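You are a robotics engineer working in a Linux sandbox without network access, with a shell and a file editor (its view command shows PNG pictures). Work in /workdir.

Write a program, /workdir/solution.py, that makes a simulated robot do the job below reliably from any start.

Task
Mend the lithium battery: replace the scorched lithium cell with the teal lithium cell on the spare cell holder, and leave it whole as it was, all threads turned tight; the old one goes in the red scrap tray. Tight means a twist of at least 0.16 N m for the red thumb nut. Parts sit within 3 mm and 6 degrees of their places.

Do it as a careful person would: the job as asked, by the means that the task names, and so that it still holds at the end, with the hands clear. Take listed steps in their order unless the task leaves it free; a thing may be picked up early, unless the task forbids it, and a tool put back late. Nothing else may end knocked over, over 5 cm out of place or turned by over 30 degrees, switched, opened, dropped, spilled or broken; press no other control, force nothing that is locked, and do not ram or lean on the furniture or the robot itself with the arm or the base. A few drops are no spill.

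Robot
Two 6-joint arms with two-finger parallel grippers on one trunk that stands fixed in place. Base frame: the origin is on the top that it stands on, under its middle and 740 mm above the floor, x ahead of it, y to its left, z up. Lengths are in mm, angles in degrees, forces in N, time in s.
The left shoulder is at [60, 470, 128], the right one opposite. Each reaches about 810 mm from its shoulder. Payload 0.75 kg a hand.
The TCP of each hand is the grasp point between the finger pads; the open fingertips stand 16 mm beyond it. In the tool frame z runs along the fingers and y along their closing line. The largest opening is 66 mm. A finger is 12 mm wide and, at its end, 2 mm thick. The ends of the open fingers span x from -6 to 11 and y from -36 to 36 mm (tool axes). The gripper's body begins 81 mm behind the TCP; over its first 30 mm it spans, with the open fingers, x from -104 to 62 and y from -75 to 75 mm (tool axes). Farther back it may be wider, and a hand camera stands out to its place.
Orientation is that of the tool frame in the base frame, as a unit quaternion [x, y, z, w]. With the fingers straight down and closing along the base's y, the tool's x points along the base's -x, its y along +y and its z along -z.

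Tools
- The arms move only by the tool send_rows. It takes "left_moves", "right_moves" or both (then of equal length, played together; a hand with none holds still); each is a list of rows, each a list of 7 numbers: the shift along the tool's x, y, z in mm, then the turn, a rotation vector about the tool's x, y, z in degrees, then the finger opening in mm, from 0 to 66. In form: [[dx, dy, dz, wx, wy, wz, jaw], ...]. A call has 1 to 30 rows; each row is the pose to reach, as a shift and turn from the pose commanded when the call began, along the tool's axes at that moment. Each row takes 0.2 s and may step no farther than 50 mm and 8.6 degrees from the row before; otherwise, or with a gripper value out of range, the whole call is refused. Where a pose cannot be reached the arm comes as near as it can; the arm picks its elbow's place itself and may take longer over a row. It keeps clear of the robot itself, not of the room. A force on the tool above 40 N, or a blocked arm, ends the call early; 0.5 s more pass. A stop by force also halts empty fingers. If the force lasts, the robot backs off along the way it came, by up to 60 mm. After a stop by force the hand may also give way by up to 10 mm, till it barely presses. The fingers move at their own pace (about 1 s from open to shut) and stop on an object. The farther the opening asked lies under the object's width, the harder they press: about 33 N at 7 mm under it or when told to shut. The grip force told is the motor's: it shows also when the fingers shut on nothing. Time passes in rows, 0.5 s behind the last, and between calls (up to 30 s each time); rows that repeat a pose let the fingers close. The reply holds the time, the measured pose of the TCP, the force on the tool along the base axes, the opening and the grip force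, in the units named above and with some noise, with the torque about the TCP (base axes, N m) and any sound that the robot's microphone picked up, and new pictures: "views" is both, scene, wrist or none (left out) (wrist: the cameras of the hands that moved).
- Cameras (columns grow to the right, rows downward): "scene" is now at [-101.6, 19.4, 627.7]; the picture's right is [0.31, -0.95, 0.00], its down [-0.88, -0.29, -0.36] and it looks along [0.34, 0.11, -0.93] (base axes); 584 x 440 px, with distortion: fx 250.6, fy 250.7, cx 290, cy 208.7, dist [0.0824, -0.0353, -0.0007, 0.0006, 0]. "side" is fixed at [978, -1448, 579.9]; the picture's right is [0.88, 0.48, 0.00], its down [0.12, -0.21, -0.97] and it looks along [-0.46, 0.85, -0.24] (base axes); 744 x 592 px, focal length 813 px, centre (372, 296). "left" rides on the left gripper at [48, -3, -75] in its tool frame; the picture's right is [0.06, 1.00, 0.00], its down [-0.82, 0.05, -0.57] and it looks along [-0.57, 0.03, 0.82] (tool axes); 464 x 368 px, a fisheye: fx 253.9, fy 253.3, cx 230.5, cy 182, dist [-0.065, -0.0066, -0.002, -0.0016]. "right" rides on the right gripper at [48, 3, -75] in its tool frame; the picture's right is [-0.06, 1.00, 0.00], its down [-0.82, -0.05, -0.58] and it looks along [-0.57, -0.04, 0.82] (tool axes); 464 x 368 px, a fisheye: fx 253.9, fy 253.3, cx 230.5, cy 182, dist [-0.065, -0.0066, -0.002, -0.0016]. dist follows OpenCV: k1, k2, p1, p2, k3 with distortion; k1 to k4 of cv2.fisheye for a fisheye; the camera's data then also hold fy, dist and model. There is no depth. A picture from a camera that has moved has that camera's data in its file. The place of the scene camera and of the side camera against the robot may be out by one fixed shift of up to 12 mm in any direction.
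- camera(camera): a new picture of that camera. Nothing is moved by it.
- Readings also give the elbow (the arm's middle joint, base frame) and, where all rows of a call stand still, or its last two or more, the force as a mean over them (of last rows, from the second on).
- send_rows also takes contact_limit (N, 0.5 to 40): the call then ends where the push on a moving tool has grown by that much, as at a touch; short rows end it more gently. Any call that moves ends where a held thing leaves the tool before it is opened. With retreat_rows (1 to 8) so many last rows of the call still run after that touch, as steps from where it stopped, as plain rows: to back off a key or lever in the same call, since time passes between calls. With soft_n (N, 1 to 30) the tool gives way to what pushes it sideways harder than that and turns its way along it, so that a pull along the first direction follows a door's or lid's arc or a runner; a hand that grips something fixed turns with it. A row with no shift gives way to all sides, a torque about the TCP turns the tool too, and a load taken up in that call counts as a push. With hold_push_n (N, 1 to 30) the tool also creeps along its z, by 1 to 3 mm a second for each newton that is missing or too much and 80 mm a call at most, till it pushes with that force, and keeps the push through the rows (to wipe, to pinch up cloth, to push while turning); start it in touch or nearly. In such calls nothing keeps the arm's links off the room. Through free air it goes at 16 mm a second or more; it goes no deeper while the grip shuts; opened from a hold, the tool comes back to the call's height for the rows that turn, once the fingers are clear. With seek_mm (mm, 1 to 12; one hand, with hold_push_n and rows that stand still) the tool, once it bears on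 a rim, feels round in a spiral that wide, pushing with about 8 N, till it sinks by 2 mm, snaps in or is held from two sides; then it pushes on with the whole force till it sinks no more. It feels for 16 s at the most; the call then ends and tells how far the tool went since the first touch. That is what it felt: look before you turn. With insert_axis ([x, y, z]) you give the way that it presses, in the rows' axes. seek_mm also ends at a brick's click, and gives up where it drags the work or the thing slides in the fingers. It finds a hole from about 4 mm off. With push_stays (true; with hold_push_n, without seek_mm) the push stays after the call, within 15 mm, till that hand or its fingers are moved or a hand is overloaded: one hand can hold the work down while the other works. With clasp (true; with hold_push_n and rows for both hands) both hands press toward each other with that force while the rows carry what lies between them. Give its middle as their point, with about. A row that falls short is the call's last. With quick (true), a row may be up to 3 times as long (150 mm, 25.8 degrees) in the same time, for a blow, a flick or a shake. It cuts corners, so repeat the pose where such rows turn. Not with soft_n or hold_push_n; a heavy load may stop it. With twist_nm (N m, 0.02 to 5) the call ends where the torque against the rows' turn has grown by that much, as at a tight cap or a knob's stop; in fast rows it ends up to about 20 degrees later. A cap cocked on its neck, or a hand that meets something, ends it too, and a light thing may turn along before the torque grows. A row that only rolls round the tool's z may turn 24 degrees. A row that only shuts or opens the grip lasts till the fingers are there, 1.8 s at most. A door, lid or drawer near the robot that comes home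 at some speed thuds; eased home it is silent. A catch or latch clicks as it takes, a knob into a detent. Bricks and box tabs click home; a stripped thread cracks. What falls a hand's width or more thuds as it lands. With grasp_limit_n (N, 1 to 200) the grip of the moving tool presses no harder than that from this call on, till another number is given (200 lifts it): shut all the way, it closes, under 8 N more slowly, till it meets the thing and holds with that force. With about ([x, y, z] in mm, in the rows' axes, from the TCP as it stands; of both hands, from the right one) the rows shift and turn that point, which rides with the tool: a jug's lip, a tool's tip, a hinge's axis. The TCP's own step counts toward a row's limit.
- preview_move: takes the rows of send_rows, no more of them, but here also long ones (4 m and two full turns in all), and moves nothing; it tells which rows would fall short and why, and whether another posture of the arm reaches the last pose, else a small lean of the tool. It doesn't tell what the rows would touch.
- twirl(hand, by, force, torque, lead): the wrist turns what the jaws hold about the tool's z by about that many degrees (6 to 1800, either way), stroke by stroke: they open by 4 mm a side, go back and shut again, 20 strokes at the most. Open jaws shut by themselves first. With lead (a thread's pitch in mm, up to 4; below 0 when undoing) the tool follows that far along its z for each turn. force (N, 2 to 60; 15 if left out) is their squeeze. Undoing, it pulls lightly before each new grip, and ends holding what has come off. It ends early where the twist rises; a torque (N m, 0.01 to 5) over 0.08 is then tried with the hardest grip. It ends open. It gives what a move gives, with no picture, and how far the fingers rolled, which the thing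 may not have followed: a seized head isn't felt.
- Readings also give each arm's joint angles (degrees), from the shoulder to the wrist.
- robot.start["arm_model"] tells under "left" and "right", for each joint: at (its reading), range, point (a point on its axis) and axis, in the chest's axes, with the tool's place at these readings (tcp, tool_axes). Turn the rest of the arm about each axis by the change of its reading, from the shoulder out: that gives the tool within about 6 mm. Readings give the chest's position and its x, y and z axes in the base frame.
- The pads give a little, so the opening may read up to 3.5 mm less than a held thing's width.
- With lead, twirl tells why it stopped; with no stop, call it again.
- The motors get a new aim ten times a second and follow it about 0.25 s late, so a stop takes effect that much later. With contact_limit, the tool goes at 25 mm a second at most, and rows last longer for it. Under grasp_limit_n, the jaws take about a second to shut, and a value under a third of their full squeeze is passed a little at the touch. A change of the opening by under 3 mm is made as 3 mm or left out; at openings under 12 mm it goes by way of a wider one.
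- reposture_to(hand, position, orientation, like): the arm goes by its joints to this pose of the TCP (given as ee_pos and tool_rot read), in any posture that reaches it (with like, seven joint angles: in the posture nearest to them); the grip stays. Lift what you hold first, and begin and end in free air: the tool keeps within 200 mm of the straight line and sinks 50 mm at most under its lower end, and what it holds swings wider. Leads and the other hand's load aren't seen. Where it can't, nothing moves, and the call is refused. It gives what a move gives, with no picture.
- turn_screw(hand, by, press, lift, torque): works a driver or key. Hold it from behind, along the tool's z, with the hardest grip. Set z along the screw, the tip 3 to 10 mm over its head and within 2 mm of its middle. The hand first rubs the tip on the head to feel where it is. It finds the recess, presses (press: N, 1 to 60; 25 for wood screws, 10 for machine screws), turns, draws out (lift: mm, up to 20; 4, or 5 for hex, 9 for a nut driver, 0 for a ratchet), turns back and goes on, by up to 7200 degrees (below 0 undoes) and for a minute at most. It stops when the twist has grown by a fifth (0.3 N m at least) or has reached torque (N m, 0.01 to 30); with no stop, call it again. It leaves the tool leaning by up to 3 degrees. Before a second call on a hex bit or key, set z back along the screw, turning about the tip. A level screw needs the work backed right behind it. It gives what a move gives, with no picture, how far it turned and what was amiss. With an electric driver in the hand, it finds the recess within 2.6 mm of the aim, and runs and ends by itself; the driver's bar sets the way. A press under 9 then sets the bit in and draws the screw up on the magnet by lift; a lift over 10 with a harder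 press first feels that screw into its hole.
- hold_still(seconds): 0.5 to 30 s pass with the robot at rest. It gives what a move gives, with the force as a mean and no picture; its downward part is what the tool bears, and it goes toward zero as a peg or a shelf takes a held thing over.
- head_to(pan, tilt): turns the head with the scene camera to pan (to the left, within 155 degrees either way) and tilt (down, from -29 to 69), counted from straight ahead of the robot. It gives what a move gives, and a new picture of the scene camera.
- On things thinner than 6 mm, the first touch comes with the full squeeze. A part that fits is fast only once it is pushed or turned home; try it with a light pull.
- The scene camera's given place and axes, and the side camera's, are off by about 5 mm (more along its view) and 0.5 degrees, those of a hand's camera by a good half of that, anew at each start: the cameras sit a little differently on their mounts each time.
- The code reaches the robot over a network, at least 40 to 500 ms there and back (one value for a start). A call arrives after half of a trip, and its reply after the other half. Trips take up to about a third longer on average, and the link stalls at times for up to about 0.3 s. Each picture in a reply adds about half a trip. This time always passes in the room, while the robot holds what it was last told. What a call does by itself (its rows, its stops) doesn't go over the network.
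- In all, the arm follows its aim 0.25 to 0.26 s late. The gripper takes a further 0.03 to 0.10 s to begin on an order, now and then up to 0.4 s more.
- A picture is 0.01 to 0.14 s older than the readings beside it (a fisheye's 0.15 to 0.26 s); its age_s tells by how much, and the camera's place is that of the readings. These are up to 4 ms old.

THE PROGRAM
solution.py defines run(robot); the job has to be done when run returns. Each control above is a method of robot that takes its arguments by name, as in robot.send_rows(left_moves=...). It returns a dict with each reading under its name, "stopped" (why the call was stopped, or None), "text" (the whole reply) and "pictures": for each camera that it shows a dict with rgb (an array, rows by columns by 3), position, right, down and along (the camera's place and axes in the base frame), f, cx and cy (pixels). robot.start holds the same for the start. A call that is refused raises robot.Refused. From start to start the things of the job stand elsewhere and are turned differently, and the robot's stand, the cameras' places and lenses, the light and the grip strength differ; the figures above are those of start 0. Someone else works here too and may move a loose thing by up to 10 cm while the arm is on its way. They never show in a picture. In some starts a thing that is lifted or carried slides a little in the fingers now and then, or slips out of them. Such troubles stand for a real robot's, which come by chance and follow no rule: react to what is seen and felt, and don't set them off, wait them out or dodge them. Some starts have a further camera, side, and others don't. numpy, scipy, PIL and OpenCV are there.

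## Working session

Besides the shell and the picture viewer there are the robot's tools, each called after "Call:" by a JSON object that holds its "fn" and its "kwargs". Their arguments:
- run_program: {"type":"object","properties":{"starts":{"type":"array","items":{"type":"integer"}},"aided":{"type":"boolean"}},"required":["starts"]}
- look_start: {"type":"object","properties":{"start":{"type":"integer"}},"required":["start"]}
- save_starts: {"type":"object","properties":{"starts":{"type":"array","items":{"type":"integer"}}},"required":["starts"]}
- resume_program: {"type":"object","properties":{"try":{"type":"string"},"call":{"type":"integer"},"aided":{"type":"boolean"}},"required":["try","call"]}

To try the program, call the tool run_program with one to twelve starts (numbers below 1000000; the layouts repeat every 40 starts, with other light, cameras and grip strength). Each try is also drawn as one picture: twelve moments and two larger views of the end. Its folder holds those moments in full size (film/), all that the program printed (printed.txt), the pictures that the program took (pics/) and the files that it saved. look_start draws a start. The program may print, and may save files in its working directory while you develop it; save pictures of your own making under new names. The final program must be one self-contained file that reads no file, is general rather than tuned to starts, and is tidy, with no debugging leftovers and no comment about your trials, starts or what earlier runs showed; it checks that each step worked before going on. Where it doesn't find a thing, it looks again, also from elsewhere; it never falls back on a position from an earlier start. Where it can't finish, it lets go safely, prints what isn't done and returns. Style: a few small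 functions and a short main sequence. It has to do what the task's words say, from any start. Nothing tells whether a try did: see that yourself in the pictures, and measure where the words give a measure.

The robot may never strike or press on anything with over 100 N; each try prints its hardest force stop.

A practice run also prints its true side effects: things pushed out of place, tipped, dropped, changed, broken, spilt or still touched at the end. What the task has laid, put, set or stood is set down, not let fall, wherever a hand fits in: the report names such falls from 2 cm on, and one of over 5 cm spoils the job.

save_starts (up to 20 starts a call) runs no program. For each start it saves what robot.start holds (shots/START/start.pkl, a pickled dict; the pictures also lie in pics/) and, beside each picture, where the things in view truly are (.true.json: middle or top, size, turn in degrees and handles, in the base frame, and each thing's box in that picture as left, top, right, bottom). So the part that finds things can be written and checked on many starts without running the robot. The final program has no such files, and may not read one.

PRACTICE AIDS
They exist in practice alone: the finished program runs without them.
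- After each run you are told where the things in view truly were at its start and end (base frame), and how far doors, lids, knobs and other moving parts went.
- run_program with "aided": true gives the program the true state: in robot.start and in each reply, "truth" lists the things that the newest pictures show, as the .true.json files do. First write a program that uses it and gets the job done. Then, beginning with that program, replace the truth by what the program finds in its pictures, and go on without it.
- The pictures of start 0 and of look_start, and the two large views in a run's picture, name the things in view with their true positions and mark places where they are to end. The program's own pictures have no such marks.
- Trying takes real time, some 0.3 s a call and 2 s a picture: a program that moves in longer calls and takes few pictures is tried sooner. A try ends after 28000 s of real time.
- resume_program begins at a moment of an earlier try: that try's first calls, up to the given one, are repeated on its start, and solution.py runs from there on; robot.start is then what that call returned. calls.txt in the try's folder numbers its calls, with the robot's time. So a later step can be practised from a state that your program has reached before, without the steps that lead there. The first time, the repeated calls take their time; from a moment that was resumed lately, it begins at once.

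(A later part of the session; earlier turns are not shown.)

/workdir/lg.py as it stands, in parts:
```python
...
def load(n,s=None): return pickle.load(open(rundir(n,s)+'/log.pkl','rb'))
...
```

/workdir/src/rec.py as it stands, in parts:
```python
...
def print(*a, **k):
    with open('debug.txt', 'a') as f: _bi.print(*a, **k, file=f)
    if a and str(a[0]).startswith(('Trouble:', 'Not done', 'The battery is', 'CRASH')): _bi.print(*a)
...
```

View /workdir/v/end.png

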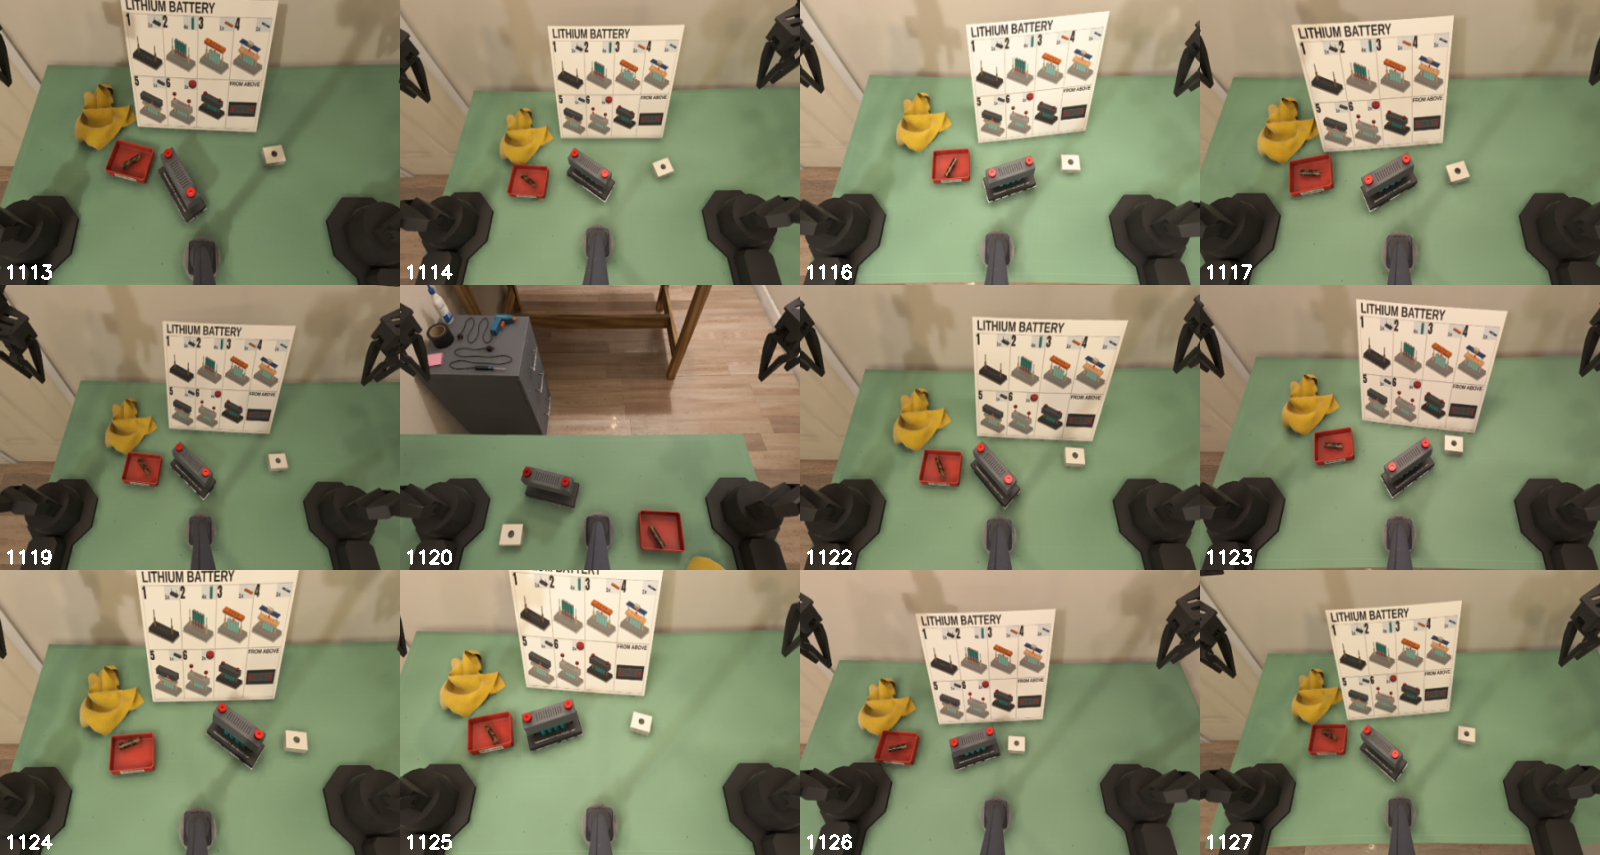

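Call:
{"fn": "run_program", "kwargs": {"starts": [1128,1129,1130,1131,1132,1133,1134,1135,1136,1140,1148,1161]}}

```text
start 1128: the program ran to its end; ended at 1132 s after 508 calls; force stops 0; side effects: none; picture: runs/069_start1128/film.png
truly, at the start (base frame, mm): battery base middle [229.0, 29.0, 52.0], turned -49.0 degrees; teal lithium cell middle [209.0, 52.0, 41.0], turned -49.0 degrees; teal lithium cell middle [223.0, 37.0, 41.0], turned -49.0 degrees; teal lithium cell middle [162.0, -230.0, 33.0], turned -143.0 degrees; teal lithium cell middle [250.0, 5.0, 41.0], turned -49.0 degrees; grey battery hood middle [229.0, 29.0, 78.0], turned -49.0 degrees; red thumb nut middle [190.0, 74.0, 102.0], turned -49.0 degrees; red thumb nut middle [269.0, -16.0, 102.0], turned -49.0 degrees; scorched lithium cell middle [236.0, 21.0, 41.0], turned -49.0 degrees; red scrap tray top [195.0, 208.0, 4.0], turned -92.0 degrees; battery leaflet middle [453.0, -51.0, 133.0], turned -89.0 degrees; yellow polishing cloth middle [373.0, 310.0, 18.0], its own corners [[447.0, 290.0, 1.0], [462.0, 374.0, 7.0], [289.0, 287.0, 1.0], [364.0, 184.0, 1.0]], 29% lying open; red scrap tray middle [195.0, 208.0, 14.0], turned -92.0 degrees; spare cell holder middle [225.0, -256.0, 11.0], turned -115.0 degrees
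truly, at the end (base frame, mm): battery base middle [225.0, 28.0, 52.0], turned -57.0 degrees; teal lithium cell middle [208.0, 55.0, 41.0], turned -57.0 degrees; teal lithium cell middle [219.0, 37.0, 41.0], turned -57.0 degrees; teal lithium cell middle [231.0, 20.0, 41.0], turned -81.0 degrees; teal lithium cell middle [242.0, 2.0, 41.0], turned -57.0 degrees; grey battery hood middle [225.0, 29.0, 78.0], turned -57.0 degrees; red thumb nut middle [192.0, 79.0, 102.0], turned -179.0 degrees; red thumb nut middle [257.0, -22.0, 102.0], turned -121.0 degrees; scorched lithium cell middle [210.0, 200.0, 13.0], turned -61.0 degrees; red scrap tray top [195.0, 208.0, 4.0], turned -92.0 degrees; spare cell holder middle [225.0, -256.0, 11.0], turned -115.0 degrees; yellow polishing cloth middle [373.0, 310.0, 18.0], its own corners [[447.0, 290.0, 1.0], [462.0, 374.0, 7.0], [289.0, 287.0, 1.0], [364.0, 184.0, 1.0]], 29% lying open; red scrap tray middle [195.0, 208.0, 14.0], turned -92.0 degrees
Trouble: the nut is not where it was
The battery is mended.

start 1129: the program ran to its end; ended at 1176 s after 498 calls; force stops 0; side effects: none; picture: runs/069_start1129/film.png
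truly, at the start (base frame, mm): battery base middle [257.0, 90.0, 52.0], turned -43.0 degrees; teal lithium cell middle [234.0, 111.0, 41.0], turned -43.0 degrees; teal lithium cell middle [250.0, 97.0, 41.0], turned -43.0 degrees; teal lithium cell middle [211.0, -175.0, 33.0], turned 108.0 degrees; teal lithium cell middle [280.0, 68.0, 41.0], turned -43.0 degrees; grey battery hood middle [257.0, 90.0, 78.0], turned -43.0 degrees; red thumb nut middle [213.0, 130.0, 102.0], turned -43.0 degrees; red thumb nut middle [301.0, 49.0, 102.0], turned -43.0 degrees; scorched lithium cell middle [265.0, 82.0, 41.0], turned -43.0 degrees; red scrap tray top [271.0, 272.0, 4.0], turned -88.0 degrees; battery leaflet middle [473.0, 43.0, 133.0], turned -94.0 degrees; spare cell holder middle [264.0, -125.0, 11.0], turned -92.0 degrees; red scrap tray middle [271.0, 272.0, 14.0], turned -88.0 degrees; yellow polishing cloth middle [423.0, 410.0, 18.0], its own corners [[497.0, 390.0, 1.0], [512.0, 474.0, 7.0], [339.0, 388.0, 1.0], [414.0, 285.0, 1.0]], 29% lying open
truly, at the end (base frame, mm): battery base middle [258.0, 98.0, 52.0], turned -48.0 degrees; teal lithium cell middle [237.0, 121.0, 41.0], turned -48.0 degrees; teal lithium cell middle [251.0, 106.0, 41.0], turned -48.0 degrees; teal lithium cell middle [265.0, 90.0, 41.0], turned 109.0 degrees; teal lithium cell middle [279.0, 74.0, 41.0], turned -48.0 degrees; grey battery hood middle [257.0, 98.0, 78.0], turned -49.0 degrees; red thumb nut middle [218.0, 143.0, 102.0], turned -160.0 degrees; red thumb nut middle [297.0, 53.0, 102.0], turned -79.0 degrees; scorched lithium cell middle [275.0, 229.0, 13.0], turned 111.0 degrees; red scrap tray top [269.0, 272.0, 4.0], turned -88.0 degrees; red scrap tray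 middle [269.0, 272.0, 14.0], turned -88.0 degrees; yellow polishing cloth middle [423.0, 410.0, 18.0], its own corners [[497.0, 390.0, 1.0], [512.0, 474.0, 7.0], [339.0, 388.0, 1.0], [414.0, 285.0, 1.0]], 29% lying open; spare cell holder middle [264.0, -125.0, 11.0], turned -92.0 degrees
The battery is mended.

start 1130: the program ran to its end; ended at 1161 s after 500 calls; force stops 0; side effects: none; picture: runs/069_start1130/film.png
truly, at the start (base frame, mm): battery base middle [240.0, -50.0, 52.0], turned -57.0 degrees; teal lithium cell middle [223.0, -24.0, 41.0], turned -57.0 degrees; teal lithium cell middle [235.0, -42.0, 41.0], turned -57.0 degrees; teal lithium cell middle [223.0, -314.0, 9.0], turned 178.0 degrees; teal lithium cell middle [258.0, -77.0, 41.0], turned -57.0 degrees; grey battery hood middle [240.0, -50.0, 78.0], turned -57.0 degrees; red thumb nut middle [207.0, 0.0, 102.0], turned -57.0 degrees; red thumb nut middle [273.0, -101.0, 102.0], turned -57.0 degrees; scorched lithium cell middle [246.0, -59.0, 41.0], turned -57.0 degrees; red scrap tray top [191.0, 199.0, 4.0], turned -109.0 degrees; battery leaflet middle [445.0, -133.0, 133.0], turned -93.0 degrees; spare cell holder middle [220.0, -241.0, 11.0], turned -91.0 degrees; red scrap tray middle [191.0, 199.0, 14.0], turned -109.0 degrees; yellow polishing cloth middle [373.0, 310.0, 18.0], its own corners [[447.0, 290.0, 1.0], [462.0, 374.0, 7.0], [289.0, 288.0, 1.0], [364.0, 185.0, 1.0]], 29% lying open
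truly, at the end (base frame, mm): battery base middle [234.0, -47.0, 52.0], turned -61.0 degrees; teal lithium cell middle [219.0, -19.0, 41.0], turned -61.0 degrees; teal lithium cell middle [229.0, -38.0, 41.0], turned -61.0 degrees; teal lithium cell middle [239.0, -56.0, 41.0], turned 68.0 degrees; teal lithium cell middle [250.0, -75.0, 41.0], turned -61.0 degrees; grey battery hood middle [235.0, -46.0, 78.0], turned -61.0 degrees; red thumb nut middle [205.0, 5.0, 102.0], turned -83.0 degrees; red thumb nut middle [263.0, -100.0, 102.0], turned -79.0 degrees; scorched lithium cell middle [197.0, 198.0, 13.0], turned 117.0 degrees; red scrap tray top [191.0, 199.0, 4.0], turned -109.0 degrees; spare cell holder middle [220.0, -241.0, 11.0], turned -91.0 degrees; yellow polishing cloth middle [373.0, 310.0, 18.0], its own corners [[447.0, 290.0, 1.0], [462.0, 374.0, 7.0], [289.0, 288.0, 1.0], [364.0, 185.0, 1.0]], 29% lying open; red scrap tray middle [191.0, 199.0, 14.0], turned -109.0 degrees; battery leaflet middle [445.0, -133.0, 133.0], turned -93.0 degrees
The battery is mended.

start 1131: the program ran to its end; ended at 1153 s after 436 calls; force stops 0; side effects: none; picture: runs/069_start1131/film.png
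truly, at the start (base frame, mm): battery base middle [177.0, 66.0, 52.0], turned -143.0 degrees; teal lithium cell middle [203.0, 84.0, 41.0], turned -143.0 degrees; teal lithium cell middle [186.0, 72.0, 41.0], turned -143.0 degrees; teal lithium cell middle [207.0, -78.0, 33.0], turned 175.0 degrees; teal lithium cell middle [152.0, 47.0, 41.0], turned -143.0 degrees; grey battery hood middle [177.0, 66.0, 78.0], turned -143.0 degrees; red thumb nut middle [225.0, 102.0, 102.0], turned -143.0 degrees; red thumb nut middle [129.0, 30.0, 102.0], turned -143.0 degrees; scorched lithium cell middle [169.0, 59.0, 41.0], turned -143.0 degrees; red scrap tray top [274.0, 335.0, 4.0], turned -104.0 degrees; red scrap tray middle [274.0, 335.0, 14.0], turned -104.0 degrees; yellow polishing cloth middle [423.0, 460.0, 18.0], its own corners [[497.0, 440.0, 1.0], [512.0, 524.0, 7.0], [339.0, 437.0, 1.0], [414.0, 334.0, 1.0]], 29% lying open; spare cell holder middle [259.0, -151.0, 11.0], turned -86.0 degrees; battery leaflet middle [410.0, 25.0, 133.0], turned -87.0 degrees
truly, at the end (base frame, mm): battery base middle [176.0, 75.0, 52.0], turned -145.0 degrees; teal lithium cell middle [202.0, 93.0, 41.0], turned -145.0 degrees; teal lithium cell middle [185.0, 81.0, 41.0], turned -145.0 degrees; teal lithium cell middle [167.0, 69.0, 41.0], turned 111.0 degrees; teal lithium cell middle [150.0, 57.0, 41.0], turned -145.0 degrees; grey battery hood middle [176.0, 75.0, 78.0], turned -146.0 degrees; red thumb nut middle [225.0, 109.0, 102.0], turned 178.0 degrees; red thumb nut middle [126.0, 41.0, 102.0], turned 143.0 degrees; scorched lithium cell middle [307.0, 330.0, 13.0], turned -22.0 degrees; red scrap tray top [274.0, 335.0, 4.0], turned -104.0 degrees; red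 scrap tray middle [274.0, 335.0, 14.0], turned -104.0 degrees; yellow polishing cloth middle [423.0, 460.0, 18.0], its own corners [[497.0, 440.0, 1.0], [512.0, 524.0, 7.0], [339.0, 437.0, 1.0], [414.0, 334.0, 1.0]], 29% lying open; spare cell holder middle [259.0, -151.0, 11.0], turned -86.0 degrees
The battery is mended.

start 1132: the program ran to its end; ended at 1160 s after 486 calls; force stops 0; side effects: none; picture: runs/069_start1132/film.png
truly, at the start (base frame, mm): battery base middle [140.0, 20.0, 52.0], turned 111.0 degrees; teal lithium cell middle [151.0, -9.0, 41.0], turned 111.0 degrees; teal lithium cell middle [144.0, 11.0, 41.0], turned 111.0 degrees; teal lithium cell middle [-29.0, 221.0, 37.0], turned 78.0 degrees; teal lithium cell middle [128.0, 50.0, 41.0], turned 111.0 degrees; grey battery hood middle [140.0, 20.0, 78.0], turned 111.0 degrees; red thumb nut middle [162.0, -36.0, 102.0], turned 111.0 degrees; red thumb nut middle [118.0, 76.0, 102.0], turned 111.0 degrees; scorched lithium cell middle [136.0, 30.0, 41.0], turned 111.0 degrees; red scrap tray top [8.0, -194.0, 4.0], turned 102.0 degrees; red scrap tray middle [8.0, -194.0, 14.0], turned 102.0 degrees; spare cell holder middle [-29.0, 221.0, 11.0], turned 78.0 degrees
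truly, at the end (base frame, mm): battery base middle [141.0, 29.0, 52.0], turned 108.0 degrees; teal lithium cell middle [151.0, -1.0, 41.0], turned 108.0 degrees; teal lithium cell middle [144.0, 19.0, 41.0], turned 108.0 degrees; teal lithium cell middle [138.0, 40.0, 41.0], turned -4.0 degrees; teal lithium cell middle [131.0, 59.0, 41.0], turned 108.0 degrees; grey battery hood middle [142.0, 30.0, 78.0], turned 108.0 degrees; red thumb nut middle [160.0, -28.0, 102.0], turned 136.0 degrees; red thumb nut middle [122.0, 87.0, 102.0], turned 44.0 degrees; scorched lithium cell middle [11.0, -208.0, 13.0], turned -65.0 degrees; red scrap tray top [8.0, -194.0, 4.0], turned 102.0 degrees; spare cell holder middle [-29.0, 222.0, 11.0], turned 77.0 degrees; red scrap tray middle [8.0, -194.0, 14.0], turned 102.0 degrees
Trouble: the spacer is not where it was
The battery is mended.

start 1133: the program ran to its end; ended at 1283 s after 487 calls; force stops 0; side effects: none; picture: runs/069_start1133/film.png
truly, at the start (base frame, mm): battery base middle [149.0, 75.0, 52.0], turned -128.0 degrees; teal lithium cell middle [168.0, 99.0, 41.0], turned -128.0 degrees; teal lithium cell middle [155.0, 83.0, 41.0], turned -128.0 degrees; teal lithium cell middle [252.0, -136.0, 33.0], turned -83.0 degrees; teal lithium cell middle [129.0, 50.0, 41.0], turned -128.0 degrees; grey battery hood middle [149.0, 75.0, 78.0], turned -128.0 degrees; red thumb nut middle [185.0, 122.0, 102.0], turned -128.0 degrees; red thumb nut middle [112.0, 27.0, 102.0], turned -128.0 degrees; scorched lithium cell middle [142.0, 66.0, 41.0], turned -128.0 degrees; red scrap tray top [251.0, 279.0, 4.0], turned -112.0 degrees; yellow polishing cloth middle [423.0, 410.0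, 18.0], its own corners [[497.0, 390.0, 1.0], [512.0, 474.0, 7.0], [339.0, 387.0, 1.0], [414.0, 284.0, 1.0]], 29% lying open; red scrap tray middle [251.0, 279.0, 14.0], turned -112.0 degrees; spare cell holder middle [270.0, -214.0, 11.0], turned -76.0 degrees
truly, at the end (base frame, mm): battery base middle [146.0, 86.0, 52.0], turned -128.0 degrees; teal lithium cell middle [165.0, 111.0, 41.0], turned -128.0 degrees; teal lithium cell middle [152.0, 94.0, 41.0], turned -128.0 degrees; teal lithium cell middle [140.0, 78.0, 41.0], turned -90.0 degrees; teal lithium cell middle [127.0, 61.0, 41.0], turned -128.0 degrees; grey battery hood middle [147.0, 86.0, 77.0], turned -128.0 degrees; red thumb nut middle [183.0, 133.0, 102.0], turned 124.0 degrees; red thumb nut middle [109.0, 39.0, 102.0], turned 41.0 degrees; scorched lithium cell middle [254.0, 281.0, 13.0], turned 144.0 degrees; red scrap tray top [252.0, 280.0, 4.0], turned -112.0 degrees; red scrap tray middle [252.0, 280.0, 14.0], turned -112.0 degrees; spare cell holder middle [270.0, -214.0, 11.0], turned -76.0 degrees; yellow polishing cloth middle [423.0, 410.0, 18.0], its own corners [[497.0, 390.0, 1.0], [512.0, 474.0, 7.0], [339.0, 387.0, 1.0], [414.0, 284.0, 1.0]], 29% lying open
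The battery is mended.

start 1134: the program ran to its end; ended at 1151 s after 460 calls; force stops 0; side effects: none; picture: runs/069_start1134/film.png
truly, at the start (base frame, mm): battery base middle [64.0, -180.0, 52.0], turned -142.0 degrees; teal lithium cell middle [89.0, -161.0, 41.0], turned -142.0 degrees; teal lithium cell middle [72.0, -174.0, 41.0], turned -142.0 degrees; teal lithium cell middle [205.0, -316.0, 37.0], turned -94.0 degrees; teal lithium cell middle [39.0, -199.0, 41.0], turned -142.0 degrees; grey battery hood middle [64.0, -180.0, 78.0], turned -142.0 degrees; red thumb nut middle [111.0, -143.0, 102.0], turned -142.0 degrees; red thumb nut middle [17.0, -217.0, 102.0], turned -142.0 degrees; scorched lithium cell middle [56.0, -187.0, 41.0], turned -142.0 degrees; red scrap tray top [190.0, 220.0, 4.0], turned -90.0 degrees; yellow polishing cloth middle [373.0, 310.0, 18.0], its own corners [[447.0, 290.0, 1.0], [462.0, 374.0, 7.0], [289.0, 288.0, 1.0], [364.0, 185.0, 1.0]], 29% lying open; spare cell holder middle [205.0, -316.0, 11.0], turned -94.0 degrees; red scrap tray middle [190.0, 220.0, 14.0], turned -90.0 degrees; battery leaflet middle [397.0, -80.0, 133.0], turned -103.0 degrees
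truly, at the end (base frame, mm): battery base middle [64.0, -187.0, 52.0], turned -142.0 degrees; teal lithium cell middle [88.0, -167.0, 41.0], turned -142.0 degrees; teal lithium cell middle [72.0, -180.0, 41.0], turned -142.0 degrees; teal lithium cell middle [56.0, -193.0, 41.0], turned -167.0 degrees; teal lithium cell middle [39.0, -206.0, 41.0], turned -142.0 degrees; orange cell spacer middle [64.0, -187.0, 70.0], turned -142.0 degrees; blue contact board middle [64.0, -186.0, 82.0], turned -142.0 degrees; grey battery hood middle [64.0, -186.0, 78.0], turned -142.0 degrees; red thumb nut middle [111.0, -150.0, 102.0], turned 72.0 degrees; red thumb nut middle [16.0, -224.0, 102.0], turned 156.0 degrees; scorched lithium cell middle [181.0, 225.0, 13.0], turned -60.0 degrees; red scrap tray top [190.0, 220.0, 4.0], turned -90.0 degrees; spare cell holder middle [205.0, -316.0, 11.0], turned -94.0 degrees; yellow polishing cloth middle [373.0, 310.0, 18.0], its own corners [[447.0, 290.0, 1.0], [462.0, 374.0, 7.0], [289.0, 288.0, 1.0], [364.0, 185.0, 1.0]], 29% lying open; red scrap tray middle [190.0, 220.0, 14.0], turned -90.0 degrees; battery leaflet middle [397.0, -80.0, 133.0], turned -103.0 degrees
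The battery is mended.

start 1135: the program ran to its end; ended at 1230 s after 475 calls; force stops 0; side effects: none; picture: runs/069_start1135/film.png
truly, at the start (base frame, mm): battery base middle [170.0, 43.0, 52.0], turned -111.0 degrees; teal lithium cell middle [182.0, 72.0, 41.0], turned -111.0 degrees; teal lithium cell middle [174.0, 53.0, 41.0], turned -111.0 degrees; teal lithium cell middle [221.0, -124.0, 33.0], turned -146.0 degrees; teal lithium cell middle [159.0, 13.0, 41.0], turned -111.0 degrees; grey battery hood middle [170.0, 43.0, 78.0], turned -111.0 degrees; red thumb nut middle [192.0, 99.0, 102.0], turned -111.0 degrees; red thumb nut middle [149.0, -13.0, 102.0], turned -111.0 degrees; scorched lithium cell middle [167.0, 33.0, 41.0], turned -111.0 degrees; red scrap tray top [193.0, 309.0, 4.0], turned -90.0 degrees; yellow polishing cloth middle [373.0, 410.0, 18.0], its own corners [[447.0, 390.0, 1.0], [462.0, 474.0, 7.0], [289.0, 387.0, 1.0], [364.0, 284.0, 1.0]], 29% lying open; red scrap tray middle [193.0, 309.0, 14.0], turned -90.0 degrees; spare cell holder middle [203.0, -192.0, 11.0], turned -95.0 degrees; battery leaflet middle [380.0, 45.0, 133.0], turned -94.0 degrees
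truly, at the end (base frame, mm): battery base middle [168.0, 42.0, 52.0], turned -109.0 degrees; teal lithium cell middle [179.0, 72.0, 41.0], turned -109.0 degrees; teal lithium cell middle [172.0, 52.0, 41.0], turned -109.0 degrees; teal lithium cell middle [165.0, 32.0, 41.0], turned 105.0 degrees; teal lithium cell middle [158.0, 12.0, 41.0], turned -109.0 degrees; grey battery hood middle [169.0, 41.0, 78.0], turned -109.0 degrees; red thumb nut middle [188.0, 99.0, 102.0], turned -159.0 degrees; red thumb nut middle [148.0, -15.0, 102.0], turned -141.0 degrees; scorched lithium cell middle [188.0, 317.0, 13.0], turned 163.0 degrees; red scrap tray top [193.0, 309.0, 4.0], turned -90.0 degrees; red scrap tray middle [193.0, 309.0, 14.0], turned -90.0 degrees; yellow polishing cloth middle [373.0, 410.0, 18.0], its own corners [[447.0, 390.0, 1.0], [462.0, 474.0, 7.0], [289.0, 387.0, 1.0], [364.0, 284.0, 1.0]], 29% lying open; spare cell holder middle [203.0, -192.0, 11.0], turned -95.0 degrees; battery leaflet middle [380.0, 45.0, 133.0], turned -94.0 degrees
Trouble: the nut is not where it was
The battery is mended.

start 1136: the program ran to its end; ended at 1088 s after 471 calls; force stops 0; side effects: none; picture: runs/069_start1136/film.png
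truly, at the start (base frame, mm): battery base middle [192.0, 38.0, 52.0], turned -41.0 degrees; teal lithium cell middle [168.0, 59.0, 41.0], turned -41.0 degrees; teal lithium cell middle [184.0, 45.0, 41.0], turned -41.0 degrees; teal lithium cell middle [286.0, -207.0, 37.0], turned -107.0 degrees; teal lithium cell middle [216.0, 17.0, 41.0], turned -41.0 degrees; grey battery hood middle [192.0, 38.0, 78.0], turned -41.0 degrees; red thumb nut middle [147.0, 78.0, 102.0], turned -41.0 degrees; red thumb nut middle [237.0, -2.0, 102.0], turned -41.0 degrees; scorched lithium cell middle [200.0, 31.0, 41.0], turned -41.0 degrees; red scrap tray top [263.0, 237.0, 4.0], turned -78.0 degrees; battery leaflet middle [505.0, -60.0, 133.0], turned -87.0 degrees; spare cell holder middle [286.0, -207.0, 11.0], turned -107.0 degrees; red scrap tray middle [263.0, 237.0, 14.0], turned -78.0 degrees; yellow polishing cloth middle [423.0, 360.0, 18.0], its own corners [[497.0, 340.0, 1.0], [512.0, 424.0, 7.0], [339.0, 338.0, 1.0], [414.0, 235.0, 1.0]], 29% lying open
truly, at the end (base frame, mm): battery base middle [188.0, 39.0, 52.0], turned -52.0 degrees; teal lithium cell middle [168.0, 63.0, 41.0], turned -52.0 degrees; teal lithium cell middle [181.0, 47.0, 41.0], turned -52.0 degrees; teal lithium cell middle [194.0, 30.0, 41.0], turned -27.0 degrees; teal lithium cell middle [207.0, 14.0, 41.0], turned -52.0 degrees; grey battery hood middle [188.0, 39.0, 78.0], turned -52.0 degrees; red thumb nut middle [151.0, 86.0, 102.0], turned -4.0 degrees; red thumb nut middle [225.0, -8.0, 102.0], turned -91.0 degrees; scorched lithium cell middle [259.0, 246.0, 13.0], turned -168.0 degrees; red scrap tray top [263.0, 237.0, 4.0], turned -78.0 degrees; red scrap tray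 middle [263.0, 237.0, 14.0], turned -78.0 degrees; yellow polishing cloth middle [423.0, 360.0, 18.0], its own corners [[497.0, 340.0, 1.0], [512.0, 424.0, 7.0], [339.0, 338.0, 1.0], [414.0, 235.0, 1.0]], 29% lying open; spare cell holder middle [286.0, -207.0, 11.0], turned -107.0 degrees
Trouble: the nut is not where it was
The battery is mended.

start 1140: the program ran to its end; ended at 1590 s after 596 calls; force stops 0; side effects: bp nut0 on the floor; picture: runs/069_start1140/film.png
truly, at the start (base frame, mm): battery base middle [144.0, -8.0, 52.0], turned -117.0 degrees; teal lithium cell middle [158.0, 20.0, 41.0], turned -117.0 degrees; teal lithium cell middle [149.0, 1.0, 41.0], turned -117.0 degrees; teal lithium cell middle [224.0, -352.0, 9.0], turned 21.0 degrees; teal lithium cell middle [130.0, -36.0, 41.0], turned -117.0 degrees; grey battery hood middle [144.0, -8.0, 78.0], turned -117.0 degrees; red thumb nut middle [171.0, 46.0, 102.0], turned -117.0 degrees; red thumb nut middle [117.0, -62.0, 102.0], turned -117.0 degrees; scorched lithium cell middle [140.0, -17.0, 41.0], turned -117.0 degrees; red scrap tray top [200.0, 179.0, 4.0], turned -76.0 degrees; battery leaflet middle [361.0, -172.0, 133.0], turned -86.0 degrees; red scrap tray middle [200.0, 179.0, 14.0], turned -76.0 degrees; yellow polishing cloth middle [373.0, 310.0, 18.0], its own corners [[447.0, 290.0, 1.0], [462.0, 374.0, 7.0], [289.0, 288.0, 1.0], [364.0, 185.0, 1.0]], 29% lying open; spare cell holder middle [207.0, -279.0, 11.0], turned -94.0 degrees
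truly, at the end (base frame, mm): battery base middle [137.0, -12.0, 52.0], turned -111.0 degrees; teal lithium cell middle [148.0, 17.0, 41.0], turned -111.0 degrees; teal lithium cell middle [141.0, -2.0, 41.0], turned -111.0 degrees; teal lithium cell middle [133.0, -22.0, 41.0], turned -87.0 degrees; teal lithium cell middle [126.0, -42.0, 41.0], turned -111.0 degrees; grey battery hood middle [138.0, -12.0, 78.0], turned -111.0 degrees; red thumb nut middle [192.0, -979.0, -733.0], turned -129.0 degrees; red thumb nut middle [116.0, -68.0, 102.0], turned -98.0 degrees; scorched lithium cell middle [200.0, 186.0, 13.0], turned 60.0 degrees; red scrap tray top [200.0, 179.0, 4.0], turned -76.0 degrees; spare cell holder middle [207.0, -279.0, 11.0], turned -94.0 degrees; battery leaflet middle [361.0, -172.0, 133.0], turned -86.0 degrees; yellow polishing cloth middle [373.0, 310.0, 18.0], its own corners [[447.0, 290.0, 1.0], [462.0, 374.0, 7.0], [289.0, 288.0, 1.0], [364.0, 185.0, 1.0]], 29% lying open; red scrap tray middle [200.0, 179.0, 14.0], turned -76.0 degrees
Trouble: the nut is not between the fingers
Trouble: the nut is not between the fingers
Trouble: the nut is not between the fingers
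Trouble: the nut is not between the fingers
Trouble: the nut is not between the fingers
Not done: fasten the nut

start 1148: the program ran to its end; ended at 1185 s after 488 calls; force stops 0; side effects: none; picture: runs/069_start1148/film.png
truly, at the start (base frame, mm): battery base middle [159.0, -72.0, 52.0], turned -31.0 degrees; teal lithium cell middle [132.0, -56.0, 41.0], turned -31.0 degrees; teal lithium cell middle [150.0, -67.0, 41.0], turned -31.0 degrees; teal lithium cell middle [207.0, -249.0, 33.0], turned 144.0 degrees; teal lithium cell middle [186.0, -89.0, 41.0], turned -31.0 degrees; grey battery hood middle [159.0, -72.0, 78.0], turned -31.0 degrees; red thumb nut middle [108.0, -41.0, 102.0], turned -31.0 degrees; red thumb nut middle [210.0, -103.0, 102.0], turned -31.0 degrees; scorched lithium cell middle [168.0, -78.0, 41.0], turned -31.0 degrees; red scrap tray top [265.0, 213.0, 4.0], turned -96.0 degrees; battery leaflet middle [413.0, -95.0, 133.0], turned -84.0 degrees; spare cell holder middle [250.0, -220.0, 11.0], turned -90.0 degrees; red scrap tray middle [265.0, 213.0, 14.0], turned -96.0 degrees; yellow polishing cloth middle [423.0, 360.0, 18.0], its own corners [[497.0, 340.0, 1.0], [512.0, 424.0, 7.0], [339.0, 337.0, 1.0], [414.0, 234.0, 1.0]], 29% lying open
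truly, at the end (base frame, mm): battery base middle [157.0, -78.0, 52.0], turned -32.0 degrees; teal lithium cell middle [131.0, -61.0, 41.0], turned -32.0 degrees; teal lithium cell middle [148.0, -72.0, 41.0], turned -32.0 degrees; teal lithium cell middle [166.0, -83.0, 41.0], turned 51.0 degrees; teal lithium cell middle [184.0, -95.0, 41.0], turned -32.0 degrees; orange cell spacer middle [157.0, -77.0, 70.0], turned -33.0 degrees; blue contact board middle [158.0, -77.0, 82.0], turned -32.0 degrees; grey battery hood middle [158.0, -77.0, 78.0], turned -33.0 degrees; red thumb nut middle [107.0, -45.0, 102.0], turned -51.0 degrees; red thumb nut middle [208.0, -110.0, 102.0], turned 116.0 degrees; scorched lithium cell middle [261.0, 217.0, 13.0], turned 159.0 degrees; red scrap tray top [265.0, 213.0, 4.0], turned -96.0 degrees; spare cell holder middle [250.0, -220.0, 11.0], turned -90.0 degrees; yellow polishing cloth middle [423.0, 360.0, 18.0], its own corners [[497.0, 340.0, 1.0], [512.0, 424.0, 7.0], [339.0, 337.0, 1.0], [414.0, 234.0, 1.0]], 29% lying open; red scrap tray middle [265.0, 213.0, 14.0], turned -96.0 degrees; battery leaflet middle [413.0, -95.0, 133.0], turned -84.0 degrees
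Trouble: the board is not where it was
The battery is mended.

start 1161: the program ran to its end; ended at 1101 s after 456 calls; force stops 0; side effects: none; picture: runs/069_start1161/film.png
truly, at the start (base frame, mm): battery base middle [266.0, -79.0, 52.0], turned -112.0 degrees; teal lithium cell middle [278.0, -49.0, 41.0], turned -112.0 degrees; teal lithium cell middle [270.0, -69.0, 41.0], turned -112.0 degrees; teal lithium cell middle [233.0, -273.0, 33.0], turned 140.0 degrees; teal lithium cell middle [255.0, -108.0, 41.0], turned -112.0 degrees; grey battery hood middle [266.0, -79.0, 78.0], turned -112.0 degrees; red thumb nut middle [288.0, -23.0, 102.0], turned -112.0 degrees; red thumb nut middle [244.0, -135.0, 102.0], turned -112.0 degrees; scorched lithium cell middle [262.0, -89.0, 41.0], turned -112.0 degrees; red scrap tray top [241.0, 162.0, 4.0], turned -81.0 degrees; battery leaflet middle [459.0, -59.0, 133.0], turned -88.0 degrees; spare cell holder middle [293.0, -240.0, 11.0], turned -96.0 degrees; red scrap tray middle [241.0, 162.0, 14.0], turned -81.0 degrees; yellow polishing cloth middle [423.0, 310.0, 18.0], its own corners [[497.0, 290.0, 1.0], [512.0, 374.0, 7.0], [339.0, 287.0, 1.0], [414.0, 184.0, 1.0]], 29% lying open
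truly, at the end (base frame, mm): battery base middle [255.0, -85.0, 52.0], turned -117.0 degrees; teal lithium cell middle [269.0, -56.0, 41.0], turned -117.0 degrees; teal lithium cell middle [259.0, -75.0, 41.0], turned -117.0 degrees; teal lithium cell middle [250.0, -93.0, 41.0], turned 152.0 degrees; teal lithium cell middle [240.0, -113.0, 41.0], turned -117.0 degrees; orange cell spacer middle [254.0, -85.0, 70.0], turned -117.0 degrees; grey battery hood middle [255.0, -84.0, 78.0], turned -117.0 degrees; red thumb nut middle [282.0, -31.0, 102.0], turned -173.0 degrees; red thumb nut middle [227.0, -138.0, 102.0], turned -178.0 degrees; scorched lithium cell middle [242.0, 161.0, 13.0], turned 174.0 degrees; red scrap tray top [241.0, 162.0, 4.0], turned -81.0 degrees; spare cell holder middle [293.0, -240.0, 11.0], turned -96.0 degrees; yellow polishing cloth middle [423.0, 310.0, 18.0], its own corners [[497.0, 290.0, 1.0], [512.0, 374.0, 7.0], [339.0, 287.0, 1.0], [414.0, 184.0, 1.0]], 29% lying open; red scrap tray middle [241.0, 162.0, 14.0], turned -81.0 degrees
The battery is mended.
```

```bash
cd /workdir; d=runs/069_start1140; ls $d $d/film; ls $d/pics | grep -v json | tail -60 | tr '\n' ' '; sed -n '455,520p' $d/calls.txt | cut -c1-170
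```

```text
runs/069_start1140:
calls.txt
film
film.png
pics
printed.txt
solution.py

runs/069_start1140/film:
00_0s.png
01_48s.png
02_124s.png
03_188s.png
04_295s.png
05_449s.png
06_629s.png
07_740s.png
08_916s.png
09_1132s.png
10_1447s.png
11_1590s.png
387_left.png 405_left.png 408_left.png 412_right.png 416_right.png 423_right.png 426_right.png 429_right.png 436_right.png 439_right.png 442_right.png 445_right.png 452_right.png 456_right.png 459_right.png 468_right.png 471_right.png 474_right.png 478_right.png 487_right.png 490_right.png 492_right.png 505_right.png 516_right.png 518_right.png 521_right.png 523_right.png 525_right.png 528_right.png 532_right.png 535_right.png 539_right.png 551_right.png 557_left.png 560_left.png 566_left.png 569_left.png 571_left.png 580_left.png 582_left.png 588_scene.png 590_right.png 593_left.png 595_left.png 598_left.png 603_scene.png 605_right.png 608_left.png 610_left.png 615_left.png 620_scene.png 622_right.png 625_left.png 627_left.png 630_left.png 635_scene.png 637_right.png 640_left.png 642_left.png 649_left.png 455 1179.9 s send_rows
456 1182.2 s send_rows
457 1183.9 s send_rows
458 1185.7 s send_rows
459 1187.5 s send_rows
460 1190.1 s send_rows
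461 1192.2 s send_rows
462 1194.2 s send_rows
463 1195.4 s send_rows
464 1197.4 s send_rows
465 1202.2 s send_rows
466 1204.2 s send_rows
467 1210.5 s send_rows
468 1215.0 s send_rows
469 1221.4 s send_rows
470 1226.0 s send_rows
471 1234.2 s send_rows
472 1238.8 s send_rows
473 1240.9 s send_rows
474 1247.0 s send_rows
475 1251.6 s send_rows
476 1253.6 s send_rows
477 1260.0 s send_rows
478 1264.6 s send_rows
479 1266.6 s send_rows
480 1274.4 s send_rows
481 1278.9 s send_rows
482 1280.9 s send_rows
483 1282.7 s send_rows
484 1289.2 s send_rows
485 1293.3 s send_rows
486 1295.4 s send_rows
487 1297.1 s send_rows
488 1298.5 s send_rows
489 1299.9 s send_rows
490 1301.4 s send_rows
491 1303.0 s send_rows
492 1304.5 s send_rows
493 1306.1 s send_rows
494 1307.5 s send_rows
495 1308.8 s send_rows
496 1311.4 s send_rows
497 1312.5 s send_rows
498 1320.2 s send_rows
499 1325.2 s send_rows
500 1326.5 s send_rows
501 1330.1 s send_rows
502 1331.3 s send_rows
503 1332.1 s preview_move
504 1334.5 s send_rows
505 1335.7 s send_rows
506 1337.9 s send_rows
507 1339.7 s send_rows
508 1341.6 s send_rows
509 1342.9 s send_rows
510 1345.5 s send_rows
511 1346.7 s send_rows
512 1349.5 s send_rows
513 1354.5 s send_rows
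514 1355.7 s send_rows
515 1359.1 s send_rows
516 1360.2 s send_rows
517 1363.7 s send_rows
518 1366.4 s send_rows
519 1368.7 s send_rows
520 1370.7 s send_rows
```

View /workdir/runs/069_start1140/film.png

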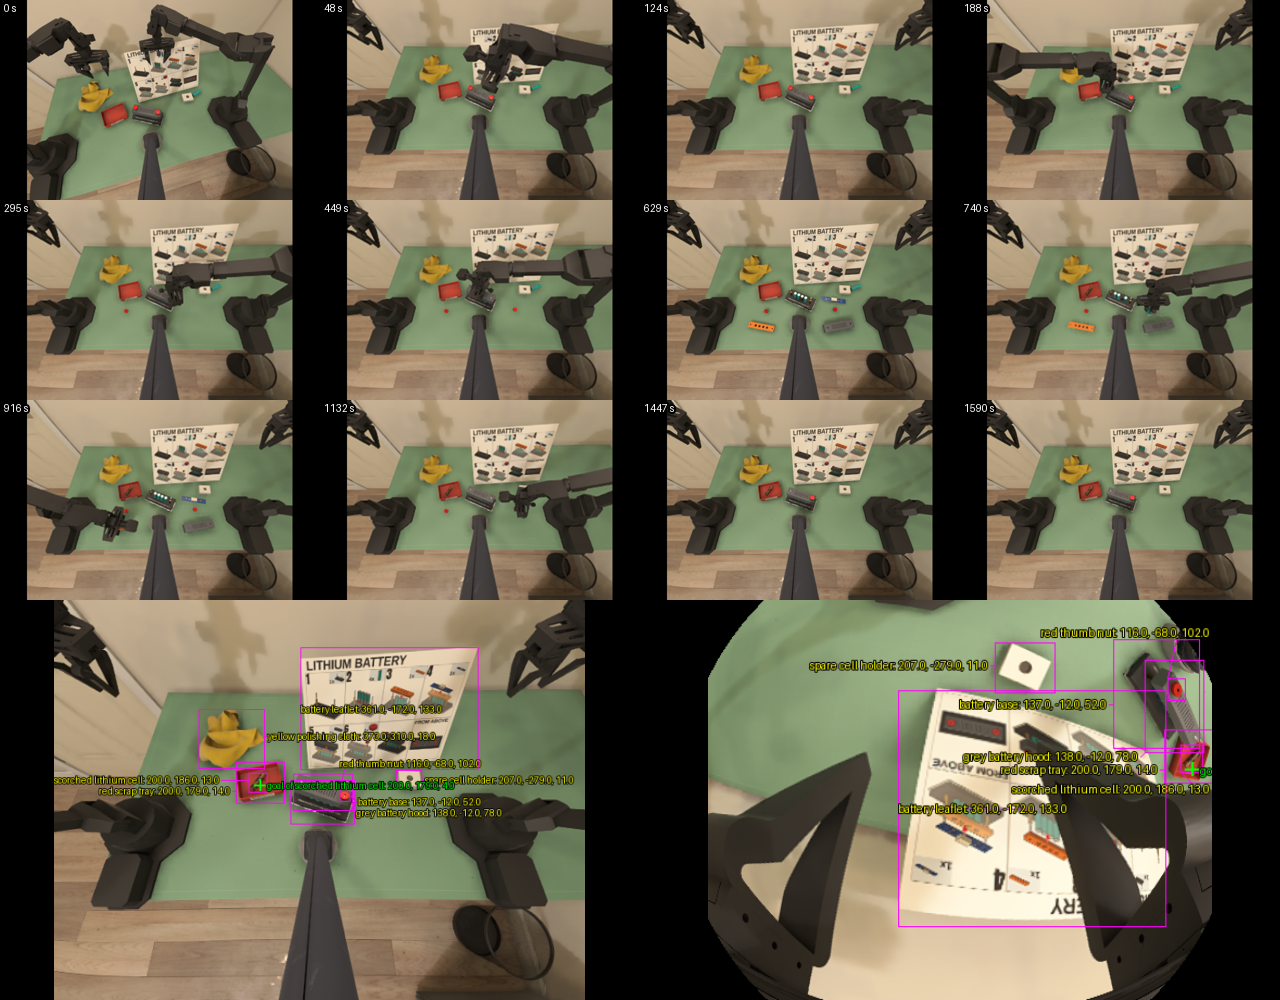

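```bash
cd /workdir; d=runs/069_start1140; sed -n '520,548p' $d/calls.txt | tr '\n' ';' | sed 's/ s send_rows//g'; echo; cat $d/pics/571_left.json | tr -d '\n ' | cut -c1-600; python3 - <<'EOF'
import cv2,numpy as np,json
d='runs/069_start1140/pics/'
T=[]
for n in (557,560,566,569,571,580,582,595):
    im=cv2.imread(d+'%d_left.png'%n)[90:330,110:350]; im=cv2.resize(im,(400,400),interpolation=cv2.INTER_CUBIC)
    j=json.load(open(d+'%d_left.json'%n)); print(n,j.get('position'),j.get('time'))
    cv2.putText(im,str(n),(4,20),0,.6,(255,255,255),2); T.append(im)
cv2.imwrite('v/m.png',np.vstack([np.hstack(T[:4]),np.hstack(T[4:])]))
EOF
```

```text
520 1370.7;521 1372.5;522 1374.2;523 1376.8;524 1379.0;525 1380.1;526 1384.4;527 1388.9;528 1390.7;529 1393.3;530 1398.4;531 1399.9;532 1401.3 s head_to;533 1407.0;534 1408.1;535 1416.4;536 1420.7;537 1421.9;538 1425.3;539 1426.5;540 1429.5;541 1431.5;542 1434.4;543 1436.1;544 1438.7;545 1443.7;546 1445.2;547 1446.7 s head_to;548 1452.5;
{"position":[119.4,-32.8,204.4],"right":[-0.8231,0.5671,-0.028],"down":[0.4378,0.6653,0.6047],"along":[0.3616,0.4854,-0.796],"f":253.9,"cx":230.5,"cy":182.0,"fy":253.3,"dist":[-0.065,-0.0066,-0.002,-0.0016],"model":"fisheye","age_s":0.188}
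557 [61.3, 257.2, 224.8] None
560 [61.8, 232.8, 124.0] None
566 [64.2, 232.3, 116.5] None
569 [120.8, -23.7, 220.9] None
571 [119.4, -32.8, 204.4] None
580 [131.1, -3.7, 190.4] None
582 [154.9, -10.9, 191.5] None
595 [154.3, 89.8, 218.2] None
```

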